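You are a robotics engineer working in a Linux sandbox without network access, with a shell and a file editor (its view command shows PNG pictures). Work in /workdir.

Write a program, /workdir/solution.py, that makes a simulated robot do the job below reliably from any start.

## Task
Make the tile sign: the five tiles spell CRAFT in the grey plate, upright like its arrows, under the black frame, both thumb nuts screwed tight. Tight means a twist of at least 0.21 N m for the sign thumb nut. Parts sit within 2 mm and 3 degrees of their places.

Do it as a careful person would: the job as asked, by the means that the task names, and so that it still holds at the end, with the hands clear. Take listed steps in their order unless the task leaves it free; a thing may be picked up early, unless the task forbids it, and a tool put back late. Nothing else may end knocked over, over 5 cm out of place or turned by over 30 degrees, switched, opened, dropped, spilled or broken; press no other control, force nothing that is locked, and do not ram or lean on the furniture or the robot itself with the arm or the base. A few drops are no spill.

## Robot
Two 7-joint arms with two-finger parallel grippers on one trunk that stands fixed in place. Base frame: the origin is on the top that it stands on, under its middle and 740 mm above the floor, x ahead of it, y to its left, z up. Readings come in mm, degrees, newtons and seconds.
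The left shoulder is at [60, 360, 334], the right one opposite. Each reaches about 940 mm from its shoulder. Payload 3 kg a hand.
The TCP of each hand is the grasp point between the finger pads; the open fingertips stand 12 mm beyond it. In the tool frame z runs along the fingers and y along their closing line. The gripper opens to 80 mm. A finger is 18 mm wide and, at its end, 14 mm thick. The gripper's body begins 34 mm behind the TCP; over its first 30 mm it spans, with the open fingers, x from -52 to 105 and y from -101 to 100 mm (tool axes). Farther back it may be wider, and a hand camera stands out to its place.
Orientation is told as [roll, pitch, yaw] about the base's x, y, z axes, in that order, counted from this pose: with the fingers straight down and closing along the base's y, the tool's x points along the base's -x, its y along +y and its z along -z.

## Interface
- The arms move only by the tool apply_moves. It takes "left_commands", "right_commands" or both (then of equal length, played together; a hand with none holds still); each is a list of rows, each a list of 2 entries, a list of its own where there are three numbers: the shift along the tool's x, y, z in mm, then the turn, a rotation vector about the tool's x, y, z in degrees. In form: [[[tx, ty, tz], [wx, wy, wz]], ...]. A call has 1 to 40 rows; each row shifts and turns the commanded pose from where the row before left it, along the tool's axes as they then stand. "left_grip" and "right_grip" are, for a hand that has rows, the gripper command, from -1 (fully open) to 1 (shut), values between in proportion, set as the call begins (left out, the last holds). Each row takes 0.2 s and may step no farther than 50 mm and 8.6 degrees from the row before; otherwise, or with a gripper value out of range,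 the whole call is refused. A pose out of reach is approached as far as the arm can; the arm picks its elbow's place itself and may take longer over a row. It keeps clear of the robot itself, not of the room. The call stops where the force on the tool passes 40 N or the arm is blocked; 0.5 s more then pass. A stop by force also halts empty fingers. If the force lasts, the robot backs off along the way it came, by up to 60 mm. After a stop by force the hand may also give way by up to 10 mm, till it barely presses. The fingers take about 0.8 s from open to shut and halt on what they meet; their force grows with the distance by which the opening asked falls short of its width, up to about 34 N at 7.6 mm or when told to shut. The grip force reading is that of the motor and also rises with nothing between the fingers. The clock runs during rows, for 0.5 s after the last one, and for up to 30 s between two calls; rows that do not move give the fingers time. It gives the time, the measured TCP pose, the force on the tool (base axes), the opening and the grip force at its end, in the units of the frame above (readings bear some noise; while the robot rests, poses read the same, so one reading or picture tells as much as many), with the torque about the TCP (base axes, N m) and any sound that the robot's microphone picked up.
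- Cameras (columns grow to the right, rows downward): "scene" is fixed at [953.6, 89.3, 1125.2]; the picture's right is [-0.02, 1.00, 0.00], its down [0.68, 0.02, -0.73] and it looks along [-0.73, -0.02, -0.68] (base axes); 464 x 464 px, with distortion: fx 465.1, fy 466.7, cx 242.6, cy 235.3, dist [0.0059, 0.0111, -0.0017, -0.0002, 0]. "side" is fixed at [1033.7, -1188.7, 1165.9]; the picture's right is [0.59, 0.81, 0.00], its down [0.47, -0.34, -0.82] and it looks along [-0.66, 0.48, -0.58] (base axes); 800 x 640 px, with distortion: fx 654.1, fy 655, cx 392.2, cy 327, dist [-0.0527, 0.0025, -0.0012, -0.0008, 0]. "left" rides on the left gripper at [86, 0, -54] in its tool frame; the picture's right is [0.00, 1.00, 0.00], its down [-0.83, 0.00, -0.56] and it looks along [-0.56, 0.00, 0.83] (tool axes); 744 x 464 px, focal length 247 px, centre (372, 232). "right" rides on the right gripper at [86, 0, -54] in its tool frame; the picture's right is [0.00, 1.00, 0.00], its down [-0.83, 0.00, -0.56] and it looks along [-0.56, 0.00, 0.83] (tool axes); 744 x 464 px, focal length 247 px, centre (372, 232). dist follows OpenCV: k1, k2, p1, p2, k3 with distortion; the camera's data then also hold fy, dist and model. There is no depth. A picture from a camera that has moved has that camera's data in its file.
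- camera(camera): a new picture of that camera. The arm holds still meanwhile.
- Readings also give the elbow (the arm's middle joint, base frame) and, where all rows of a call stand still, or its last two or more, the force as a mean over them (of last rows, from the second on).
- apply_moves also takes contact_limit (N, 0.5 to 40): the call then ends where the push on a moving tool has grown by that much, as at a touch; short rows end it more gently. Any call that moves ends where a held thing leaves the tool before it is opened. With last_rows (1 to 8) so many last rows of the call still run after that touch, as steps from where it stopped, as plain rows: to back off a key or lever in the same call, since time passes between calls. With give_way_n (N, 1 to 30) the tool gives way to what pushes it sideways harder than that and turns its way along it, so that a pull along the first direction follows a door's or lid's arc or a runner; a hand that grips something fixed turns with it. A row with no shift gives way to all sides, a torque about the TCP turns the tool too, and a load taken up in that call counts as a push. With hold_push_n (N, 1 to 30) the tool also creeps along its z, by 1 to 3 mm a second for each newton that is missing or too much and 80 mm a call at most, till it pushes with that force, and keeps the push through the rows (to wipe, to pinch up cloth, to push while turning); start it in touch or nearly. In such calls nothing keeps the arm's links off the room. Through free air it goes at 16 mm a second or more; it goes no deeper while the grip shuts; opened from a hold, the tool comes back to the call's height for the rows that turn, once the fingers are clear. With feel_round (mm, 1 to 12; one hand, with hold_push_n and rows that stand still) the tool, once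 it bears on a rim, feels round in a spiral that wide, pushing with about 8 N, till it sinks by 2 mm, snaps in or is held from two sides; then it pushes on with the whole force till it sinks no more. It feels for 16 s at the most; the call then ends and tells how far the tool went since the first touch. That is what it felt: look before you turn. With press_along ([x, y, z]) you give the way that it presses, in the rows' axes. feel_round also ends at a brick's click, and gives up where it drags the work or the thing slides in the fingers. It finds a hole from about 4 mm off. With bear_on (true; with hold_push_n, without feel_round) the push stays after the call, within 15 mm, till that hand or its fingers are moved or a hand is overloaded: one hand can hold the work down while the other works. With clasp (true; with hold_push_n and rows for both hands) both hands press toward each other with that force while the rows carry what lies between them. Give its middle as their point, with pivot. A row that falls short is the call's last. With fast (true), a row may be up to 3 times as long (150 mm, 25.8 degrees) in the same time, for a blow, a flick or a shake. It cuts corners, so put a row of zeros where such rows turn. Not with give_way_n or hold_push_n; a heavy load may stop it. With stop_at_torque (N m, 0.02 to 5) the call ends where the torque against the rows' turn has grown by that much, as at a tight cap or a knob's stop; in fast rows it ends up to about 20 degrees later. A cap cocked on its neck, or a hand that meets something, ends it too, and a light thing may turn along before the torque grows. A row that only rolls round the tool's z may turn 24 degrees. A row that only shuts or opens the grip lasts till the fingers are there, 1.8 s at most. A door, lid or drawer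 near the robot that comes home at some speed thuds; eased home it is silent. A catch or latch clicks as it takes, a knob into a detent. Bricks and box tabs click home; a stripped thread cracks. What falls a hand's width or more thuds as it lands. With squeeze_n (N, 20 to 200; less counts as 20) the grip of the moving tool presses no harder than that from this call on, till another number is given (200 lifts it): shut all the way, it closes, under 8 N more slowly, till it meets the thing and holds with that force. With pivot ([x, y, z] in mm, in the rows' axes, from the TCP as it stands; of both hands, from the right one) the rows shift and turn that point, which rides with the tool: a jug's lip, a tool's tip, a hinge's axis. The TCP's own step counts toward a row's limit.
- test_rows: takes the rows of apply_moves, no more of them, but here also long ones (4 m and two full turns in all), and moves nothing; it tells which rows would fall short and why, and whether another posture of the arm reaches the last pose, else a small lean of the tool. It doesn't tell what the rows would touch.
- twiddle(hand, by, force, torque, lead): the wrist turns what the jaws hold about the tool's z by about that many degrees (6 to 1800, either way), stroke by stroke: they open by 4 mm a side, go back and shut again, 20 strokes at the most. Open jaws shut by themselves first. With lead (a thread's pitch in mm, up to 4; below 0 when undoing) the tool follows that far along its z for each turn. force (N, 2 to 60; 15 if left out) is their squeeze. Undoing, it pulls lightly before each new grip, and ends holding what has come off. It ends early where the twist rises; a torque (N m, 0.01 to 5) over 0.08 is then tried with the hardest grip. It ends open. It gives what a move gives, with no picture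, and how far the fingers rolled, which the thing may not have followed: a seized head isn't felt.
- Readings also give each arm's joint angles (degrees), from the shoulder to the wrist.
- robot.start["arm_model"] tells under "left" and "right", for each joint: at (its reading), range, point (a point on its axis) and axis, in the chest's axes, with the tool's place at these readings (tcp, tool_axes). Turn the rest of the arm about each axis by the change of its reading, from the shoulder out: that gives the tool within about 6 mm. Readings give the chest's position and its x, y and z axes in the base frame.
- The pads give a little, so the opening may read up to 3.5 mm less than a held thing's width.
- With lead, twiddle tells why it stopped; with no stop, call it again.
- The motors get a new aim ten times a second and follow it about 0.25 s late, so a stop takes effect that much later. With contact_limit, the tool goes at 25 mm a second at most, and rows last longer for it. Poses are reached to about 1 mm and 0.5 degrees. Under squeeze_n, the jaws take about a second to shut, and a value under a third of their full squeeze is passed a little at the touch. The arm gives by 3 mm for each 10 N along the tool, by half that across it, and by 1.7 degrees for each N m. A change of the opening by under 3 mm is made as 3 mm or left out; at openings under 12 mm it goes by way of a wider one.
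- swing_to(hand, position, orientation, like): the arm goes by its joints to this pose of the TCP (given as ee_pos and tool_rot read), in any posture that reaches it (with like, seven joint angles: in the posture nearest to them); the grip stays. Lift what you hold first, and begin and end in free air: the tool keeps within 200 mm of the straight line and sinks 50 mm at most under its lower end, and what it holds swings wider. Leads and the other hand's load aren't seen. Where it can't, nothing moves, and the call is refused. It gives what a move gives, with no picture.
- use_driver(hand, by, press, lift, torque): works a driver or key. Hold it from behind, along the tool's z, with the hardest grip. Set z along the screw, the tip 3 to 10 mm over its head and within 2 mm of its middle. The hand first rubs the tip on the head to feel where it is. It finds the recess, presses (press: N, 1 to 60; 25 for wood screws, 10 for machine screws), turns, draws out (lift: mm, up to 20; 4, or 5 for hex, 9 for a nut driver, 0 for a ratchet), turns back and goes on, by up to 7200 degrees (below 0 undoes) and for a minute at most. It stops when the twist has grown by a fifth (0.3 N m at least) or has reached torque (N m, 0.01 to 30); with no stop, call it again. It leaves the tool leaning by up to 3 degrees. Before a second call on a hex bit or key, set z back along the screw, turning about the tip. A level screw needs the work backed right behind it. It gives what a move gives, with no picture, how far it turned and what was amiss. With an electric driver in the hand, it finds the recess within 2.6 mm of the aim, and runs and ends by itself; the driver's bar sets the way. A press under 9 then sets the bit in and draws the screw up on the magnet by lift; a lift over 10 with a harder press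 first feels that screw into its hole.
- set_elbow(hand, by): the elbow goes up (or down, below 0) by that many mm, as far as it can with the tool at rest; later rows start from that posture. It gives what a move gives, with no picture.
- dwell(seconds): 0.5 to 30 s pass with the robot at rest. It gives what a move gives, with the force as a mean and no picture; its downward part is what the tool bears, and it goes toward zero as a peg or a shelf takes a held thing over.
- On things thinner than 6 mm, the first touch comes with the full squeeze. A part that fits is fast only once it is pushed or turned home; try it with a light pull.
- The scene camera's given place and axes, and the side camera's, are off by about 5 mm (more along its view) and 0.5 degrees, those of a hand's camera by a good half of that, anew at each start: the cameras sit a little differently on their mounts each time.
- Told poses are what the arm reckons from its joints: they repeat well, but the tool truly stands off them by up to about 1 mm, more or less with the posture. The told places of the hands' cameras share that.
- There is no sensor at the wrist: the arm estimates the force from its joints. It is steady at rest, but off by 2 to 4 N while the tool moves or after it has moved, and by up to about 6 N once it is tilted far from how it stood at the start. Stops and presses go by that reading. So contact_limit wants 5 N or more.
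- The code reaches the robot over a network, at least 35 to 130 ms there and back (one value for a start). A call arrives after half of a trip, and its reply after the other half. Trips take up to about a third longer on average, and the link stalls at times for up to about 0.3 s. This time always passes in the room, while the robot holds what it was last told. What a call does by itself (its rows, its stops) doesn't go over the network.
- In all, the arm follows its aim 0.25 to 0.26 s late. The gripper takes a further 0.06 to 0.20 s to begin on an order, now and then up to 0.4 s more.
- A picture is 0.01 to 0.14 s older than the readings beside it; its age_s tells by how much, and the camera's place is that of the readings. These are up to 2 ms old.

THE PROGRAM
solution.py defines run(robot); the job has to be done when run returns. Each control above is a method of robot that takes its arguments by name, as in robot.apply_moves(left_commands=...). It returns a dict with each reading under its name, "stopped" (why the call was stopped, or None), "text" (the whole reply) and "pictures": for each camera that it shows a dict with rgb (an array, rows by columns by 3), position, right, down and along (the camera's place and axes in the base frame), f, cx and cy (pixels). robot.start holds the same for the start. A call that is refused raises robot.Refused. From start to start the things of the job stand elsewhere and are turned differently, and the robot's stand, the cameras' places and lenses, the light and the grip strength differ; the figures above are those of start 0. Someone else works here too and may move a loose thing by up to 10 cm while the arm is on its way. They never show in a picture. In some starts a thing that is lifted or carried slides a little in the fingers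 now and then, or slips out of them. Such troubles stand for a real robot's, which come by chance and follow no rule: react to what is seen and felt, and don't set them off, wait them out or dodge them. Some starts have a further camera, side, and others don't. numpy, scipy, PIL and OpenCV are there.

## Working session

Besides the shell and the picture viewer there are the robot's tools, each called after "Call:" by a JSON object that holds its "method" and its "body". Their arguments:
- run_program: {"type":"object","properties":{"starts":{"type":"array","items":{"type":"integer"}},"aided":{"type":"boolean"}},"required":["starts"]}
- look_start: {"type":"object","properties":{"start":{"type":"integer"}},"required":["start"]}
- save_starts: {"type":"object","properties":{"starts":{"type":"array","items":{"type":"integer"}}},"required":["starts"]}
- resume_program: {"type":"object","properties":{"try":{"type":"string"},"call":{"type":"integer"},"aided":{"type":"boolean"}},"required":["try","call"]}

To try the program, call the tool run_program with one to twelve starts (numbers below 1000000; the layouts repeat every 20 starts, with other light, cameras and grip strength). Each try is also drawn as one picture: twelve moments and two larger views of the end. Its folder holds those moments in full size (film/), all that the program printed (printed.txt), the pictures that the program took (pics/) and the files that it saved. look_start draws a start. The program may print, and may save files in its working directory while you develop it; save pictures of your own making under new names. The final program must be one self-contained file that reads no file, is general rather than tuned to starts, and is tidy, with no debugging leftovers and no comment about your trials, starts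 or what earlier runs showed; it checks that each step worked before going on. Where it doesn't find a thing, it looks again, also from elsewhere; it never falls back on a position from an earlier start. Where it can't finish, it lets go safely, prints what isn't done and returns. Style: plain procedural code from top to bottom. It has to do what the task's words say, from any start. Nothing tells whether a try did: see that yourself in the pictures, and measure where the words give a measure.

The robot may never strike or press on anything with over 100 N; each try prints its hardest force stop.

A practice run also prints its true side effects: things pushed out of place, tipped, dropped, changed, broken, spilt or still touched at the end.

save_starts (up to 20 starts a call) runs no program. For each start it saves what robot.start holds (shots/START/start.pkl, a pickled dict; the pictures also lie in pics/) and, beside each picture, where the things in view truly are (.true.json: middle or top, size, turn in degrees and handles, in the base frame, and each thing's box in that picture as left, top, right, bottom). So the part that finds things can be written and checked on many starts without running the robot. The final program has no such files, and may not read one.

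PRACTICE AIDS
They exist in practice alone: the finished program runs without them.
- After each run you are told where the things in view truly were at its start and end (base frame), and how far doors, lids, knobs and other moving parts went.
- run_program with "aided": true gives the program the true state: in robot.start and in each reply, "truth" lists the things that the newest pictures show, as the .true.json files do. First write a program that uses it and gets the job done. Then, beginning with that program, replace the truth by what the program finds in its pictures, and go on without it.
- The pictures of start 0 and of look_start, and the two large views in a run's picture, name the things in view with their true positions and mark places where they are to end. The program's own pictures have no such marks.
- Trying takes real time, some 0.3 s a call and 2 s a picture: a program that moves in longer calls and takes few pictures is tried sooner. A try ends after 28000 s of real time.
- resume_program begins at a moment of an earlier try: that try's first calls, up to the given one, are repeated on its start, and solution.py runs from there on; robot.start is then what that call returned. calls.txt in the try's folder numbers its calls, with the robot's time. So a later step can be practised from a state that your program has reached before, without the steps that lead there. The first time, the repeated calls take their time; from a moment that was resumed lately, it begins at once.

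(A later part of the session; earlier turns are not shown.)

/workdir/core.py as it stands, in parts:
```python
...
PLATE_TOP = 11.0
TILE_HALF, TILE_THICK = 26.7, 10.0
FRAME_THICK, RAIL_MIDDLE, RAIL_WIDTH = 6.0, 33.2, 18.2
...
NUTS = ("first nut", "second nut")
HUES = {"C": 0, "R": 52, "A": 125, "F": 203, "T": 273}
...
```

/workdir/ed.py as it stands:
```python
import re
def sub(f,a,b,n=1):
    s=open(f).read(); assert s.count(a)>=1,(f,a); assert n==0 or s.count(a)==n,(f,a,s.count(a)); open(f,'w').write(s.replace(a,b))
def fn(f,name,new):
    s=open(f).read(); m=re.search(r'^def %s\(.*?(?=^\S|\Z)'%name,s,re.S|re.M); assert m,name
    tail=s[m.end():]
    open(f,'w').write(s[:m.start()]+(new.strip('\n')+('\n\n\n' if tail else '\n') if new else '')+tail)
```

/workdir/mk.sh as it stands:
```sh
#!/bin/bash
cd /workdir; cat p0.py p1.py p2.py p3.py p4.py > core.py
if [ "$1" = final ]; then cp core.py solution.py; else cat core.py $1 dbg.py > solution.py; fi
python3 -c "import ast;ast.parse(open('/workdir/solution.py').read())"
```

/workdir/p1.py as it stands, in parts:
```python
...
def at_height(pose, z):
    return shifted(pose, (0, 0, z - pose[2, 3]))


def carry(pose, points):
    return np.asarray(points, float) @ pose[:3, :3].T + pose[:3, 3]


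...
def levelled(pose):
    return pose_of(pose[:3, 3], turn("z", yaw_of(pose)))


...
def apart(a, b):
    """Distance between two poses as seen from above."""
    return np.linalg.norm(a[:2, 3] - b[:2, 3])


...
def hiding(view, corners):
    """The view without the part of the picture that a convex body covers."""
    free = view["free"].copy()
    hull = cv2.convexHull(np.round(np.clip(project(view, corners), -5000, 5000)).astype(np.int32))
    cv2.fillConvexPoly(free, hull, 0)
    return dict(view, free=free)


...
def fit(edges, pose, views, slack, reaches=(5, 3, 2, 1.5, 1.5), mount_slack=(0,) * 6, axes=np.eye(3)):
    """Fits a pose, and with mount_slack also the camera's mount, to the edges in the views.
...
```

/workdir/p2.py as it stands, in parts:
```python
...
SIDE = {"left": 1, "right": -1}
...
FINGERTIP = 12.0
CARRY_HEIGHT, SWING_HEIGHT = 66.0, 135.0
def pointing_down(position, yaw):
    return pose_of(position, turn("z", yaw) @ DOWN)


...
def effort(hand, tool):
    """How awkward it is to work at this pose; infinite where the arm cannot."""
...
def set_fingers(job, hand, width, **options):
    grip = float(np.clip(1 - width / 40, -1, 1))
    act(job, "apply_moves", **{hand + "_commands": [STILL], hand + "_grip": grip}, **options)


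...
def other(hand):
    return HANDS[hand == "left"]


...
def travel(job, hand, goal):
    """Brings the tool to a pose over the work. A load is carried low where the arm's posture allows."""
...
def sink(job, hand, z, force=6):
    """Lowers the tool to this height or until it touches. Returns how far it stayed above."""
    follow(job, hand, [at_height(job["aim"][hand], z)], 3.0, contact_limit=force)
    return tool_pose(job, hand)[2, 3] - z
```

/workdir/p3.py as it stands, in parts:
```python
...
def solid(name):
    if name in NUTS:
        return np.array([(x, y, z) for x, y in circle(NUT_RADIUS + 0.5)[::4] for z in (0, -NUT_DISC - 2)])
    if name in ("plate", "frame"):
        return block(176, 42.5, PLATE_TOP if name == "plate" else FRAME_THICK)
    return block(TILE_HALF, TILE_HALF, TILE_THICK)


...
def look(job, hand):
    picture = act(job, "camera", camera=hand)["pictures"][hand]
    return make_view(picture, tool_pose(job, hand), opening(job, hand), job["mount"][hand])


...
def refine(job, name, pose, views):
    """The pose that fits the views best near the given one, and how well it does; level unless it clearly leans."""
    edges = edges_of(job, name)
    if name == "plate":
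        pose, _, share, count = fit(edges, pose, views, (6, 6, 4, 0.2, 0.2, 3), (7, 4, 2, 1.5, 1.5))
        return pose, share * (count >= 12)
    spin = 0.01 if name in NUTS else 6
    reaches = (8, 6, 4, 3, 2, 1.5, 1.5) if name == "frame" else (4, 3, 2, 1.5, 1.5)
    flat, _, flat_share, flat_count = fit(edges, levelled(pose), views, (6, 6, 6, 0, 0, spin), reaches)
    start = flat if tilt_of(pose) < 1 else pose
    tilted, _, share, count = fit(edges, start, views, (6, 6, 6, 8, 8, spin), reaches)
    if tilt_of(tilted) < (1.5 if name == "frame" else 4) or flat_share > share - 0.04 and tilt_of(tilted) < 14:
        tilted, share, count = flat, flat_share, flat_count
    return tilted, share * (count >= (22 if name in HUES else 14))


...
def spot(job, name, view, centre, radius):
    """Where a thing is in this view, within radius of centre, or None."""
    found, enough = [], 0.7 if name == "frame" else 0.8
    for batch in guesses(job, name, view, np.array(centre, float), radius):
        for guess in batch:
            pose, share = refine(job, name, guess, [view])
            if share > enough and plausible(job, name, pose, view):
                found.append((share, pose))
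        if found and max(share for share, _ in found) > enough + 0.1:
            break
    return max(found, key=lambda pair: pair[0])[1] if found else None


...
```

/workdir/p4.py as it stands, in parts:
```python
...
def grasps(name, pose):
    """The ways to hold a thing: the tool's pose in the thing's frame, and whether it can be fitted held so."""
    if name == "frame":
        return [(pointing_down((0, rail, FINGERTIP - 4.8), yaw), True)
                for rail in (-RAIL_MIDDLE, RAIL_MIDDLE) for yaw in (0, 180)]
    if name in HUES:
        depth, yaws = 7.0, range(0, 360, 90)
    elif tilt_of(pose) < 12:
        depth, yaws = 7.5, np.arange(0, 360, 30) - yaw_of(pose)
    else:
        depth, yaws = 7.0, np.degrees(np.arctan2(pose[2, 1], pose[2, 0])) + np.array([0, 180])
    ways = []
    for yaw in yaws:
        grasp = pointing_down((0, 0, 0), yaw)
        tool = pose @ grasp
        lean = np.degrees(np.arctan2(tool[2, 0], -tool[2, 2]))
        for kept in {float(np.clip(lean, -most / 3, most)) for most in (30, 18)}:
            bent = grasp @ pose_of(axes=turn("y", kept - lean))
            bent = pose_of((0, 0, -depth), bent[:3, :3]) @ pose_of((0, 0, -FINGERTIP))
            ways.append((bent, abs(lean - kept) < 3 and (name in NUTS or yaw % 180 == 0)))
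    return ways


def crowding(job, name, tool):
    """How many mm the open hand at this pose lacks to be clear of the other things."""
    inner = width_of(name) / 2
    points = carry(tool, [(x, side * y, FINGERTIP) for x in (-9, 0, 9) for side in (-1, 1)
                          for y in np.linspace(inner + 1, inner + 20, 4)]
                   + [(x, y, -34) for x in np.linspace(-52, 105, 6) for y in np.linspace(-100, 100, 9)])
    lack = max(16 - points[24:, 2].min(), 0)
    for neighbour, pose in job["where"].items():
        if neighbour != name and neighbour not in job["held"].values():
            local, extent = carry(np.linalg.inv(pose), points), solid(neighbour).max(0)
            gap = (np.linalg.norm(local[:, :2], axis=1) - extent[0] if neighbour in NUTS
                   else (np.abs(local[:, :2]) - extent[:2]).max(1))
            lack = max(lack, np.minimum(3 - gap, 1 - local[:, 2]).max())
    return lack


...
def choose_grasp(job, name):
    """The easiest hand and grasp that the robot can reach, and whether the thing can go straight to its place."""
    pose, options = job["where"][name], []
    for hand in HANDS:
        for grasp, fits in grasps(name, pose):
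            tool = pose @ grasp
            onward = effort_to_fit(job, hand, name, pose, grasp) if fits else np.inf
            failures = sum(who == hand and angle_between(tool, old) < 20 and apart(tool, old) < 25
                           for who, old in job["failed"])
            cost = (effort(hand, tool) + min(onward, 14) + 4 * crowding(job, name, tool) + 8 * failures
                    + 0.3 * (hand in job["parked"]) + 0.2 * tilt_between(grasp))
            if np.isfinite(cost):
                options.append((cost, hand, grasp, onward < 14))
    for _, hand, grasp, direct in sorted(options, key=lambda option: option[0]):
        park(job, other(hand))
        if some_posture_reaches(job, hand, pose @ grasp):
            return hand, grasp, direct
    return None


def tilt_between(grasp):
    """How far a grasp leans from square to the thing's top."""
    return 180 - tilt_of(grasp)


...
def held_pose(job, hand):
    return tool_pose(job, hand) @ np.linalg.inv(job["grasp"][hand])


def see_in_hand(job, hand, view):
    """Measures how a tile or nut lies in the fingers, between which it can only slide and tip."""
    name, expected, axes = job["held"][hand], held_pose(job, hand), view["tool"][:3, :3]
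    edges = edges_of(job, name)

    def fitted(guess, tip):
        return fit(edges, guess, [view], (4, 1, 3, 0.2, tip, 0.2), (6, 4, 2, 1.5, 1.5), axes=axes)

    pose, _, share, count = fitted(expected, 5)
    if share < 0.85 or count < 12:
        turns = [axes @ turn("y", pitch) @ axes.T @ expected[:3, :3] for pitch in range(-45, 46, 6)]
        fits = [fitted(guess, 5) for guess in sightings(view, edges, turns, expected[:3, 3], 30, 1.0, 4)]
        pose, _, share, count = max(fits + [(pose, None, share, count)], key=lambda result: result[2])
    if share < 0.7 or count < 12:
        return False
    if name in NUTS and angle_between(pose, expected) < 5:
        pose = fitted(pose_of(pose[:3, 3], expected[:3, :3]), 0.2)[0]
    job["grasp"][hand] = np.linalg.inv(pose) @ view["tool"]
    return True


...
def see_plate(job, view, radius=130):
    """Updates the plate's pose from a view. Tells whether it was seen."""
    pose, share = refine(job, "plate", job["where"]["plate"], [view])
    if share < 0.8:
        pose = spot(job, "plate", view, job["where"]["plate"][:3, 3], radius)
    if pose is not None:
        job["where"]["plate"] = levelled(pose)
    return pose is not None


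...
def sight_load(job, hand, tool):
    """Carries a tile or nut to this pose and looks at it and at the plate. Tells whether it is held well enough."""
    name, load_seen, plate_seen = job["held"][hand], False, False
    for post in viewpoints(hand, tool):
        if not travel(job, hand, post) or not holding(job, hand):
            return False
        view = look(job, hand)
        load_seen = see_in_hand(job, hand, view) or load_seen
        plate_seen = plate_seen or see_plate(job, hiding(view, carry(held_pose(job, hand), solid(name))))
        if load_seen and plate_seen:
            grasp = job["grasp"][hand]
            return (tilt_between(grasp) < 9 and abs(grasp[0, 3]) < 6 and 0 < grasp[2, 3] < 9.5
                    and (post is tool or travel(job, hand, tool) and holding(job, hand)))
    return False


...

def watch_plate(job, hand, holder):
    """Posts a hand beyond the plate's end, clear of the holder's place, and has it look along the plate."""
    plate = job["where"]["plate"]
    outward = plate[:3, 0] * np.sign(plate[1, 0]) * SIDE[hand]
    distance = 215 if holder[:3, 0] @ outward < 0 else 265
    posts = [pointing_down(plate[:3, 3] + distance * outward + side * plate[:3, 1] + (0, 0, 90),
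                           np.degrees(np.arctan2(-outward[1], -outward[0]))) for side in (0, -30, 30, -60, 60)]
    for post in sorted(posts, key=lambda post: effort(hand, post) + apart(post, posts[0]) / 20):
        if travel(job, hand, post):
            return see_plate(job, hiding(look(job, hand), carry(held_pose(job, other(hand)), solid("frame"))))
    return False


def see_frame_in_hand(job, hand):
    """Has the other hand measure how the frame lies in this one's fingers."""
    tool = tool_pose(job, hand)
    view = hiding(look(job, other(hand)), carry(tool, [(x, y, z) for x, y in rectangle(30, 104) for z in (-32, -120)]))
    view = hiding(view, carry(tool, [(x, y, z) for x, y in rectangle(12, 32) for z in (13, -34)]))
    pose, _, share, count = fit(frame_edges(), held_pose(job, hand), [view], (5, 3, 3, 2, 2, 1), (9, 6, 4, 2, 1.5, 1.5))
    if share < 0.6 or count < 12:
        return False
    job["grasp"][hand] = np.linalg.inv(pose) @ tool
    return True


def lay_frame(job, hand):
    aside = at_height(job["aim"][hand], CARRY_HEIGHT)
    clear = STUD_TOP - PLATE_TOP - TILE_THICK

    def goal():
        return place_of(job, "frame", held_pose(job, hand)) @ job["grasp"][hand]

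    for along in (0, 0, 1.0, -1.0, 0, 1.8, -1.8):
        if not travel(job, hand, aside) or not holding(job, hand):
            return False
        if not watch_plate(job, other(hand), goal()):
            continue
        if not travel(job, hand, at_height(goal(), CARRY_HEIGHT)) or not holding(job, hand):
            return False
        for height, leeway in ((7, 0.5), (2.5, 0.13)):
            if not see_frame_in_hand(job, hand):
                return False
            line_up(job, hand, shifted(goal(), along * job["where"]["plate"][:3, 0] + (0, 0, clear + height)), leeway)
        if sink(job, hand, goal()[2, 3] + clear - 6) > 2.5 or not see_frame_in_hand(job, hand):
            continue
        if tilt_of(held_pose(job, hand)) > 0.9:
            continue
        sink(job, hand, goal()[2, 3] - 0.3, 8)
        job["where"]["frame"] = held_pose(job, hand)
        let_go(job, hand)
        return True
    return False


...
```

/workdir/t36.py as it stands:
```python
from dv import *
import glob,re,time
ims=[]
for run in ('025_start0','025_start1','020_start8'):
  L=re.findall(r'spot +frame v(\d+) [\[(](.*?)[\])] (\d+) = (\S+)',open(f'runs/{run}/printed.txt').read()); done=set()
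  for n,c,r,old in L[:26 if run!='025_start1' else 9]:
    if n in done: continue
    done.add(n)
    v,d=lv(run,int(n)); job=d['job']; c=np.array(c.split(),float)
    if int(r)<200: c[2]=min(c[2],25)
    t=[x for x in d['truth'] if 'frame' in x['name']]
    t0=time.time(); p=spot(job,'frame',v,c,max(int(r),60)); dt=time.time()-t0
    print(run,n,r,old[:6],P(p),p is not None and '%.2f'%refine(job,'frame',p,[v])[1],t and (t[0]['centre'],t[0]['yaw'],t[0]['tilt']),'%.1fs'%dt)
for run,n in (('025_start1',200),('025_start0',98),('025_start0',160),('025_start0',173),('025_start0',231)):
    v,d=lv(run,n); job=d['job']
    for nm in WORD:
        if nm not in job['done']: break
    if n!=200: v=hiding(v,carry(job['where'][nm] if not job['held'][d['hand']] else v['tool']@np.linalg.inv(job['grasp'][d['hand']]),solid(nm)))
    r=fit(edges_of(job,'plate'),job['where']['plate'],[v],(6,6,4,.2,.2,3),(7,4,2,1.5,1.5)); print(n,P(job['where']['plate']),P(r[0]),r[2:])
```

View /workdir/v/a.png

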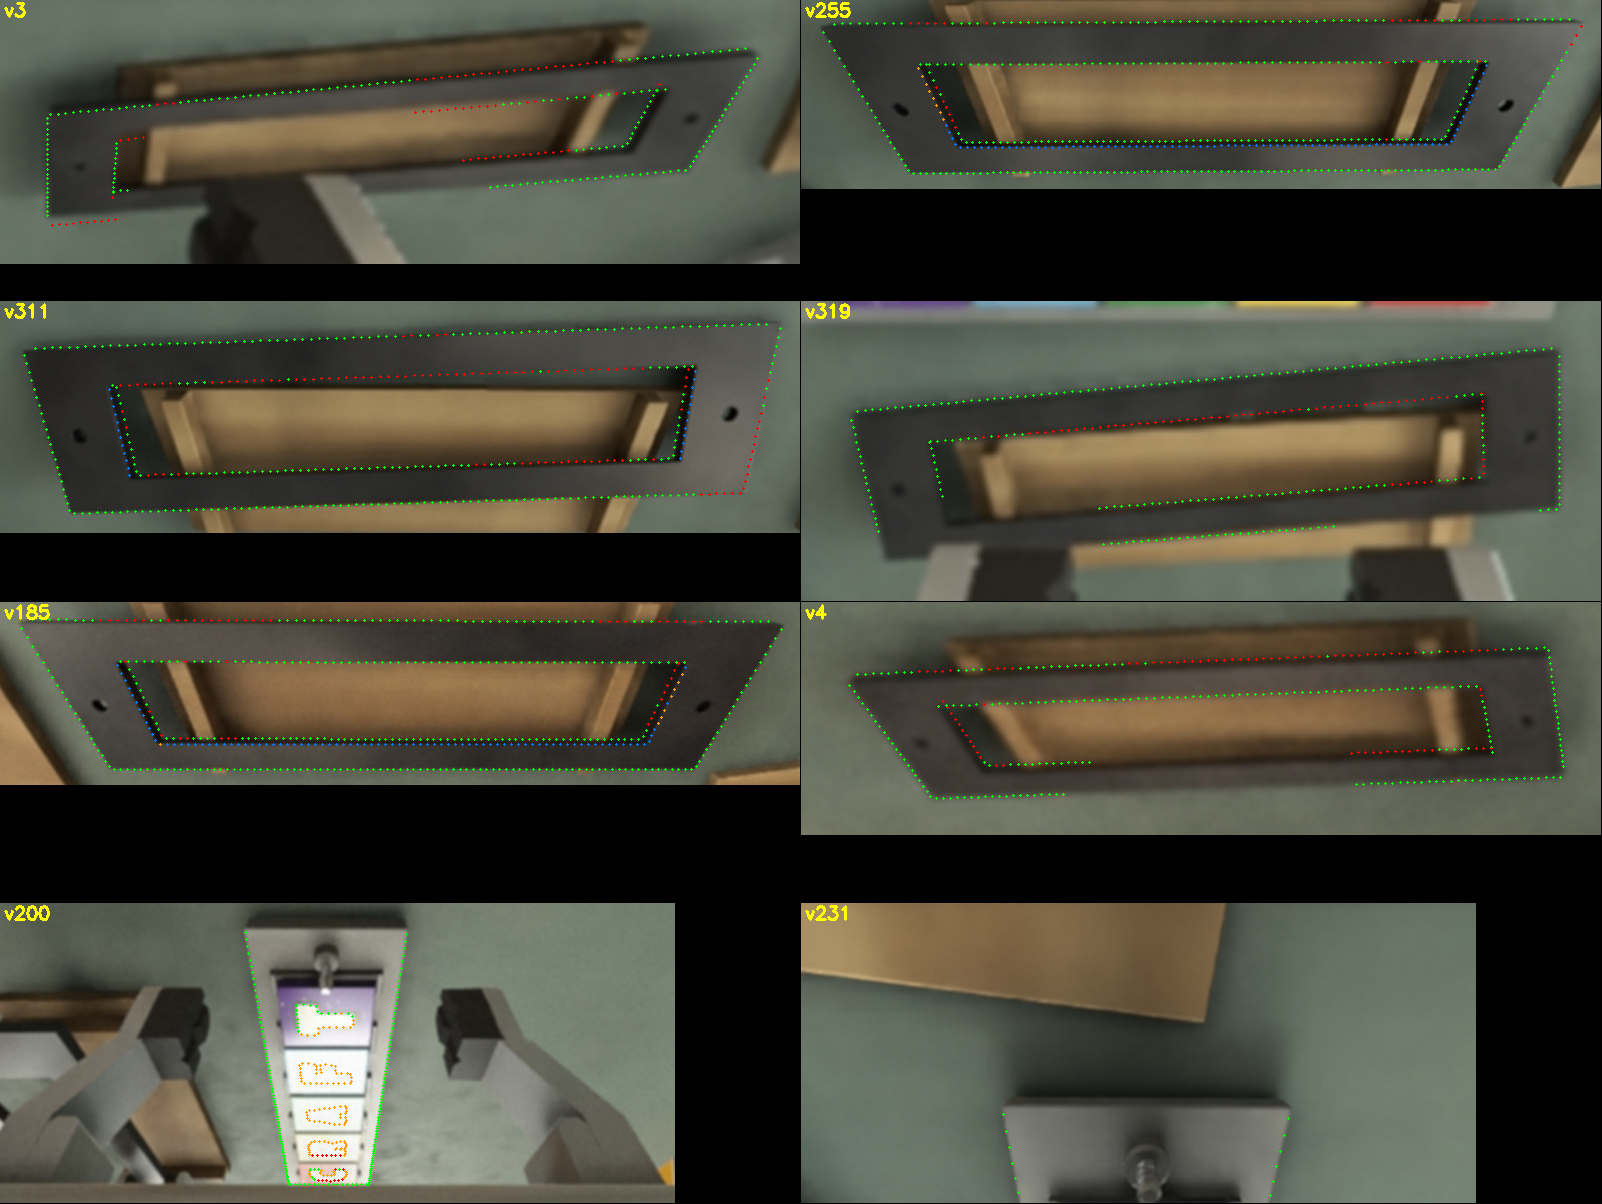

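```bash
cd /workdir && python3 - <<'E'
from ed import *
f='p3.py'
sub(f,'''        pose, _, share, count = fit(edges, pose, views, (6, 6, 4, 0.2, 0.2, 3), (7, 4, 2, 1.5, 1.5))
''','''        calibrated = np.any(views[0]["mount"])
        pose = at_height(pose, PLATE_TOP) if calibrated else pose
        slack = (6, 6, 0.15, 0.05, 0.05, 3) if calibrated else (6, 6, 4, 0.2, 0.2, 3)
        pose, _, share, count = fit(edges, pose, views, slack, (7, 4, 2, 1.5, 1.5))
''')
sub(f,'(count >= (22 if name in HUES else 14))','(count >= (14 if name in NUTS else 22))')
sub(f,'found, enough = [], 0.7 if name == "frame" else 0.8','found, enough = [], 0.56 if name == "frame" else 0.8')
sub(f,'> enough + 0.1:','> (1 + enough) / 2:')
f='p4.py'
sub(f,'''    pose, share = refine(job, "plate", job["where"]["plate"], [view])
    if share < 0.8:
''','''    pose, share = refine(job, "plate", job["where"]["plate"], [view])
    if share < (0.55 if apart(pose, job["where"]["plate"]) < 2 else 0.8):
''')
sub(f,'''        return [(pointing_down((0, rail, FINGERTIP - 4.8), yaw), True)
                for rail in (-RAIL_MIDDLE, RAIL_MIDDLE) for yaw in (0, 180)]''','''        return [(pointing_down((0, rail, FINGERTIP - depth), yaw), True)
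                for rail in (-RAIL_MIDDLE, RAIL_MIDDLE) for yaw in (0, 180) for depth in (10.0, 4.8)]''')
sub(f,'depth, yaws = 7.0, range(0, 360, 90)','depth, yaws = 8.5, range(0, 360, 90)')
sub(f,'depth, yaws = 7.5, np.arange','depth, yaws = 9.0, np.arange')
sub(f,'''    lack = max(16 - points[24:, 2].min(), 0)
''','''    lack = max(16 - points[24:, 2].min(), -0.5 - points[:24, 2].min(), 0)
''')
sub(f,'''+ 0.3 * (hand in job["parked"]) + 0.2 * tilt_between(grasp))''','''+ 0.3 * (hand in job["parked"]) + 0.2 * tilt_between(grasp) + 0.2 * grasp[2, 3])''')
sub(f,'''    if share < 0.85 or count < 12:
''','''    least = 12 if name in NUTS else 22
    if share < 0.85 or count < least:
''')
sub(f,'''    if share < 0.7 or count < 12:
''','''    if share < 0.7 or count < least:
''')
sub(f,'0 < grasp[2, 3] < 9.5','0 < grasp[2, 3] < 9')
fn(f,'watch_plate','''
def watch_plate(job, hand, holder):
    """Posts an open hand beyond the plate's end, clear of the holder's place, and has it look along the plate."""
    plate = job["where"]["plate"]
    outward = plate[:3, 0] * np.sign(plate[1, 0]) * SIDE[hand]
    distance = 215 if holder[:3, 0] @ outward < 0 else 265
    set_fingers(job, hand, 80)
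    for height in (90, 135, 180):
        posts = [pointing_down(plate[:3, 3] + distance * outward + side * plate[:3, 1] + (0, 0, height),
                               np.degrees(np.arctan2(-outward[1], -outward[0]))) for side in (0, -30, 30, -60, 60, -90, 90)]
        posts.sort(key=lambda post: effort(hand, post) + apart(post, posts[0]) / 20)
        if any(travel(job, hand, post) for post in posts[:3]) and see_plate(
                job, hiding(look(job, hand), carry(held_pose(job, other(hand)), solid("frame")))):
            return True
    return False
''')
sub(f,'''        posts.sort(key=lambda post: effort(hand, post) + apart(post, posts[0]) / 20)
''','''        posts = sorted(posts, key=lambda post: effort(hand, post) + apart(post, posts[0]) / 20)
''')
sub(f,'''    aside = at_height(job["aim"][hand], CARRY_HEIGHT)
''','''    aside = at_height(levelled(held_pose(job, hand)) @ job["grasp"][hand], CARRY_HEIGHT)
''')
sub(f,'''        if not watch_plate(job, other(hand), goal()):
            continue
''','''        if not watch_plate(job, other(hand), goal()):
            return False
''')
sub(f,'sink(job, hand, goal()[2, 3] - 0.3, 8)','sink(job, hand, max(goal()[2, 3] - 0.3, PLATE_TOP + TILE_THICK + FINGERTIP + 0.5), 8)')
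sub(f,'if share < 0.6 or count < 12:','if share < 0.5 or count < 12:')
E
./mk.sh; python3 t36.py | grep -v 'None False'; python3 t36.py | grep -c 'None False'; python3 t33.py | grep -o 'fra:[^|]*' | tr '\n' ' '
```

```text
025_start0 3 300 P[193. [191.1 14.7 21.1|96.8 t3.4] 0.66 ([196.0, 17.0, 23.0], 97.0, 0) 4.3s
025_start0 255 25 P[194. [194.7 18.3 25.6|96.8 t0.0] 0.85 ([196.0, 17.0, 23.0], 97.0, 0) 0.6s
025_start0 284 25 P[194. [194.3 17.9 25.7|96.7 t0.0] 0.82 ([195.0, 17.0, 23.0], 96.0, 0) 0.6s
025_start0 311 25 None [219.7 26.1 17.8|96.4 t17.1] 0.61 ([220.0, 27.0, 16.0], 97.0, 18) 4.1s
025_start0 317 25 None [219.6 26.6 17.6|96.6 t17.2] 0.64 ([220.0, 27.0, 16.0], 97.0, 18) 4.2s
025_start0 331 300 P[218. [220.8 27.5 18.7|97.1 t18.0] 0.76 ([220.0, 27.0, 16.0], 97.0, 18) 4.5s
025_start0 335 25 None [220.2 28.0 18.5|96.9 t17.6] 0.68 ([220.0, 27.0, 16.0], 97.0, 18) 4.1s
025_start0 338 25 None [219.9 29.5 19.0|96.7 t18.5] 0.70 ([220.0, 27.0, 16.0], 97.0, 18) 4.1s
025_start0 341 25 None [219.6 28.3 17.7|96.8 t17.5] 0.64 ([220.0, 27.0, 16.0], 97.0, 18) 4.1s
025_start0 349 300 P[218. [221.2 27.3 18.8|97.1 t17.4] 0.78 ([220.0, 27.0, 16.0], 97.0, 18) 4.4s
025_start0 353 25 None [219.7 26.3 17.6|96.6 t17.5] 0.72 ([220.0, 27.0, 16.0], 97.0, 18) 4.3s
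025_start0 356 25 None [219.8 29.6 19.0|96.7 t18.4] 0.61 ([220.0, 27.0, 16.0], 97.0, 18) 4.2s
025_start1 4 300 P[236. [236.5 -86.2 30.6|93.1 t0.0] 0.71 ([234.0, -89.0, 23.0], 93.0, 0) 3.9s
025_start1 185 25 None [234.3 -88.1 25.6|92.9 t0.0] 0.76 ([234.0, -89.0, 23.0], 93.0, 0) 3.7s
025_start1 188 25 P[234. [234.4 -88.6 25.7|92.9 t0.0] 0.98 ([234.0, -89.0, 23.0], 93.0, 0) 0.5s
025_start1 243 25 P[233. [233.8 -87.9 25.7|93.0 t0.0] 0.77 ([234.0, -89.0, 23.0], 93.0, 0) 0.5s
025_start1 299 25 P[233. [233.4 -87.5 25.7|92.8 t0.0] 0.79 ([233.0, -88.0, 23.0], 93.0, 0) 4.1s
025_start1 355 25 P[232. [232.8 -87.1 25.7|92.7 t0.0] 0.82 ([233.0, -88.0, 23.0], 93.0, 0) 0.6s
025_start1 411 25 P[232. [232.5 -86.8 25.7|92.6 t0.0] 0.80 ([233.0, -88.0, 23.0], 93.0, 0) 0.6s
020_start8 6 25 P[408. [408.2 -77.3 26.0|96.8 t0.0] 0.94 ([408.0, -77.0, 23.0], -83.0, 0) 0.6s
020_start8 37 25 P[259. [259.3 -75.6 26.8|86.7 t0.0] 0.97 ([259.0, -75.0, 24.0], -93.0, 0) 0.5s
200 [388.3 -65.4 10.9|91.5 t0.0] [388.1 -67.0 8.8|91.6 t0.2] (np.float64(0.6), np.int64(24))
98 [343.5 45.1 10.6|90.4 t0.0] [343.7 44.9 10.3|90.4 t0.3] (np.float64(0.6808510638297872), np.int64(32))
160 [343.7 45.5 10.7|90.4 t0.0] [344.0 45.3 10.3|90.5 t0.1] (np.float64(0.8309859154929577), np.int64(59))
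173 [343.8 45.1 10.8|90.5 t0.0] [343.9 45.2 9.9|90.4 t0.3] (np.float64(0.625), np.int64(30))
231 [343.6 45.2 10.8|90.6 t0.0] [344.2 44.7 10.0|90.5 t0.2] (np.float64(0.4727272727272727), np.int64(26))
8
fra:l 1.2+1.0  fra:r 1.2+1.0  fra:l 1.0+1.1  fra:r 1.0+1.1  fra:l 1.1+1.1  fra:l 1.1+1.1  fra:l 1.1+1.1  fra:l 1.1+1.0  fra:r 1.0+1.1  fra:l 1.1+1.0  fra:r 1.3+1.3 >14  fra:l 1.1+1.0  fra:l 1.6+0.9 >10  fra:r 1.3+1.3 >14  fra:r 1.0+1.1  fra:r 1.0+1.1  fra:r 1.1+1.1  fra:l 1.2+0.9  fra:r 1.0+1.1  fra:r 1.1+1.0  
```

```bash
cd /workdir && ls && wc -l p*.py && cat mk.sh res.py lq lg
```

```text
base.py
cal0.pkl
core.py
dbg.py
dv.py
ed.py
ex.py
fkt.py
geo.py
geo2.py
gl.py
glyphs.pkl
kin.py
kin0.py
letters.txt
lg
lq
mk.sh
mk_letters.py
p0.py
p1.py
p2.py
p2_old.py
p3.py
p4.py
p4_old.py
pics
res.py
runs
sh.py
sheet.py
shots
solution.py
start0
t1.py
t2.py
t20.py
t3.py
t30.py
t31.py
t32.py
t33.py
t34.py
t35.py
t36.py
util.py
v
x_p1.py
x_probe.py
x_res.py
   45 p0.py
  283 p1.py
  265 p2.py
  221 p2_old.py
  175 p3.py
  591 p4.py
  428 p4_old.py
 2008 total
#!/bin/bash
cd /workdir; cat p0.py p1.py p2.py p3.py p4.py > core.py
if [ "$1" = final ]; then cp core.py solution.py; else cat core.py $1 dbg.py > solution.py; fi
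python3 -c "import ast;ast.parse(open('/workdir/solution.py').read())"
# usage: res.py RUN (end | viewcall) [code]  -> builds a solution.py that resumes
import sys,pickle,glob,base64,zlib,subprocess
run=glob.glob('/workdir/runs/%03d_*'%int(sys.argv[1]))[0] if sys.argv[1].isdigit() else '/workdir/runs/'+sys.argv[1]
end=pickle.load(open(run+'/job.pkl','rb'))
job=end if sys.argv[2]=='end' else dict(pickle.load(open(run+'/v%03d.pkl'%int(sys.argv[2]),'rb'))['job'],bare=end['bare'])
code=sys.argv[3] if len(sys.argv)>3 else 'work(job)'
blob=base64.b64encode(zlib.compress(pickle.dumps(job))).decode()
open('/workdir/x_res.py','w').write(f'''

def run(robot):
    import pickle,base64,zlib
    job=begin(robot) if 'left_ee_pos' in robot.start else begin(type('R',(),dict(start=robot.dwell(seconds=0.5))))
    job['robot']=robot
    job.update(pickle.loads(zlib.decompress(base64.b64decode("{blob}"))))
'''+''.join('    '+l+'\n' for l in code.split('\n')))
subprocess.run(['/workdir/mk.sh','x_res.py'])
#!/bin/bash
# quiet log: no plain moves
/workdir/lg $1 ${2:-190} | grep -v '^ *#[0-9]* [0-9]*s . \(apply\|swing\).*G[0-9]* *\(\[.*\]\)* *$' | grep -v '^ *fit \|line_up\|^ *>\(lay\|pick\|set_nut\)'
#!/bin/bash
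grep -v '^ *$' /workdir/runs/$1*/printed.txt | sed 's/ E \[[^]]*\]//; s/stopped in row/row/; s/the force on the tool changed by as much as/touch/' | cut -c1-${2:-175}
```

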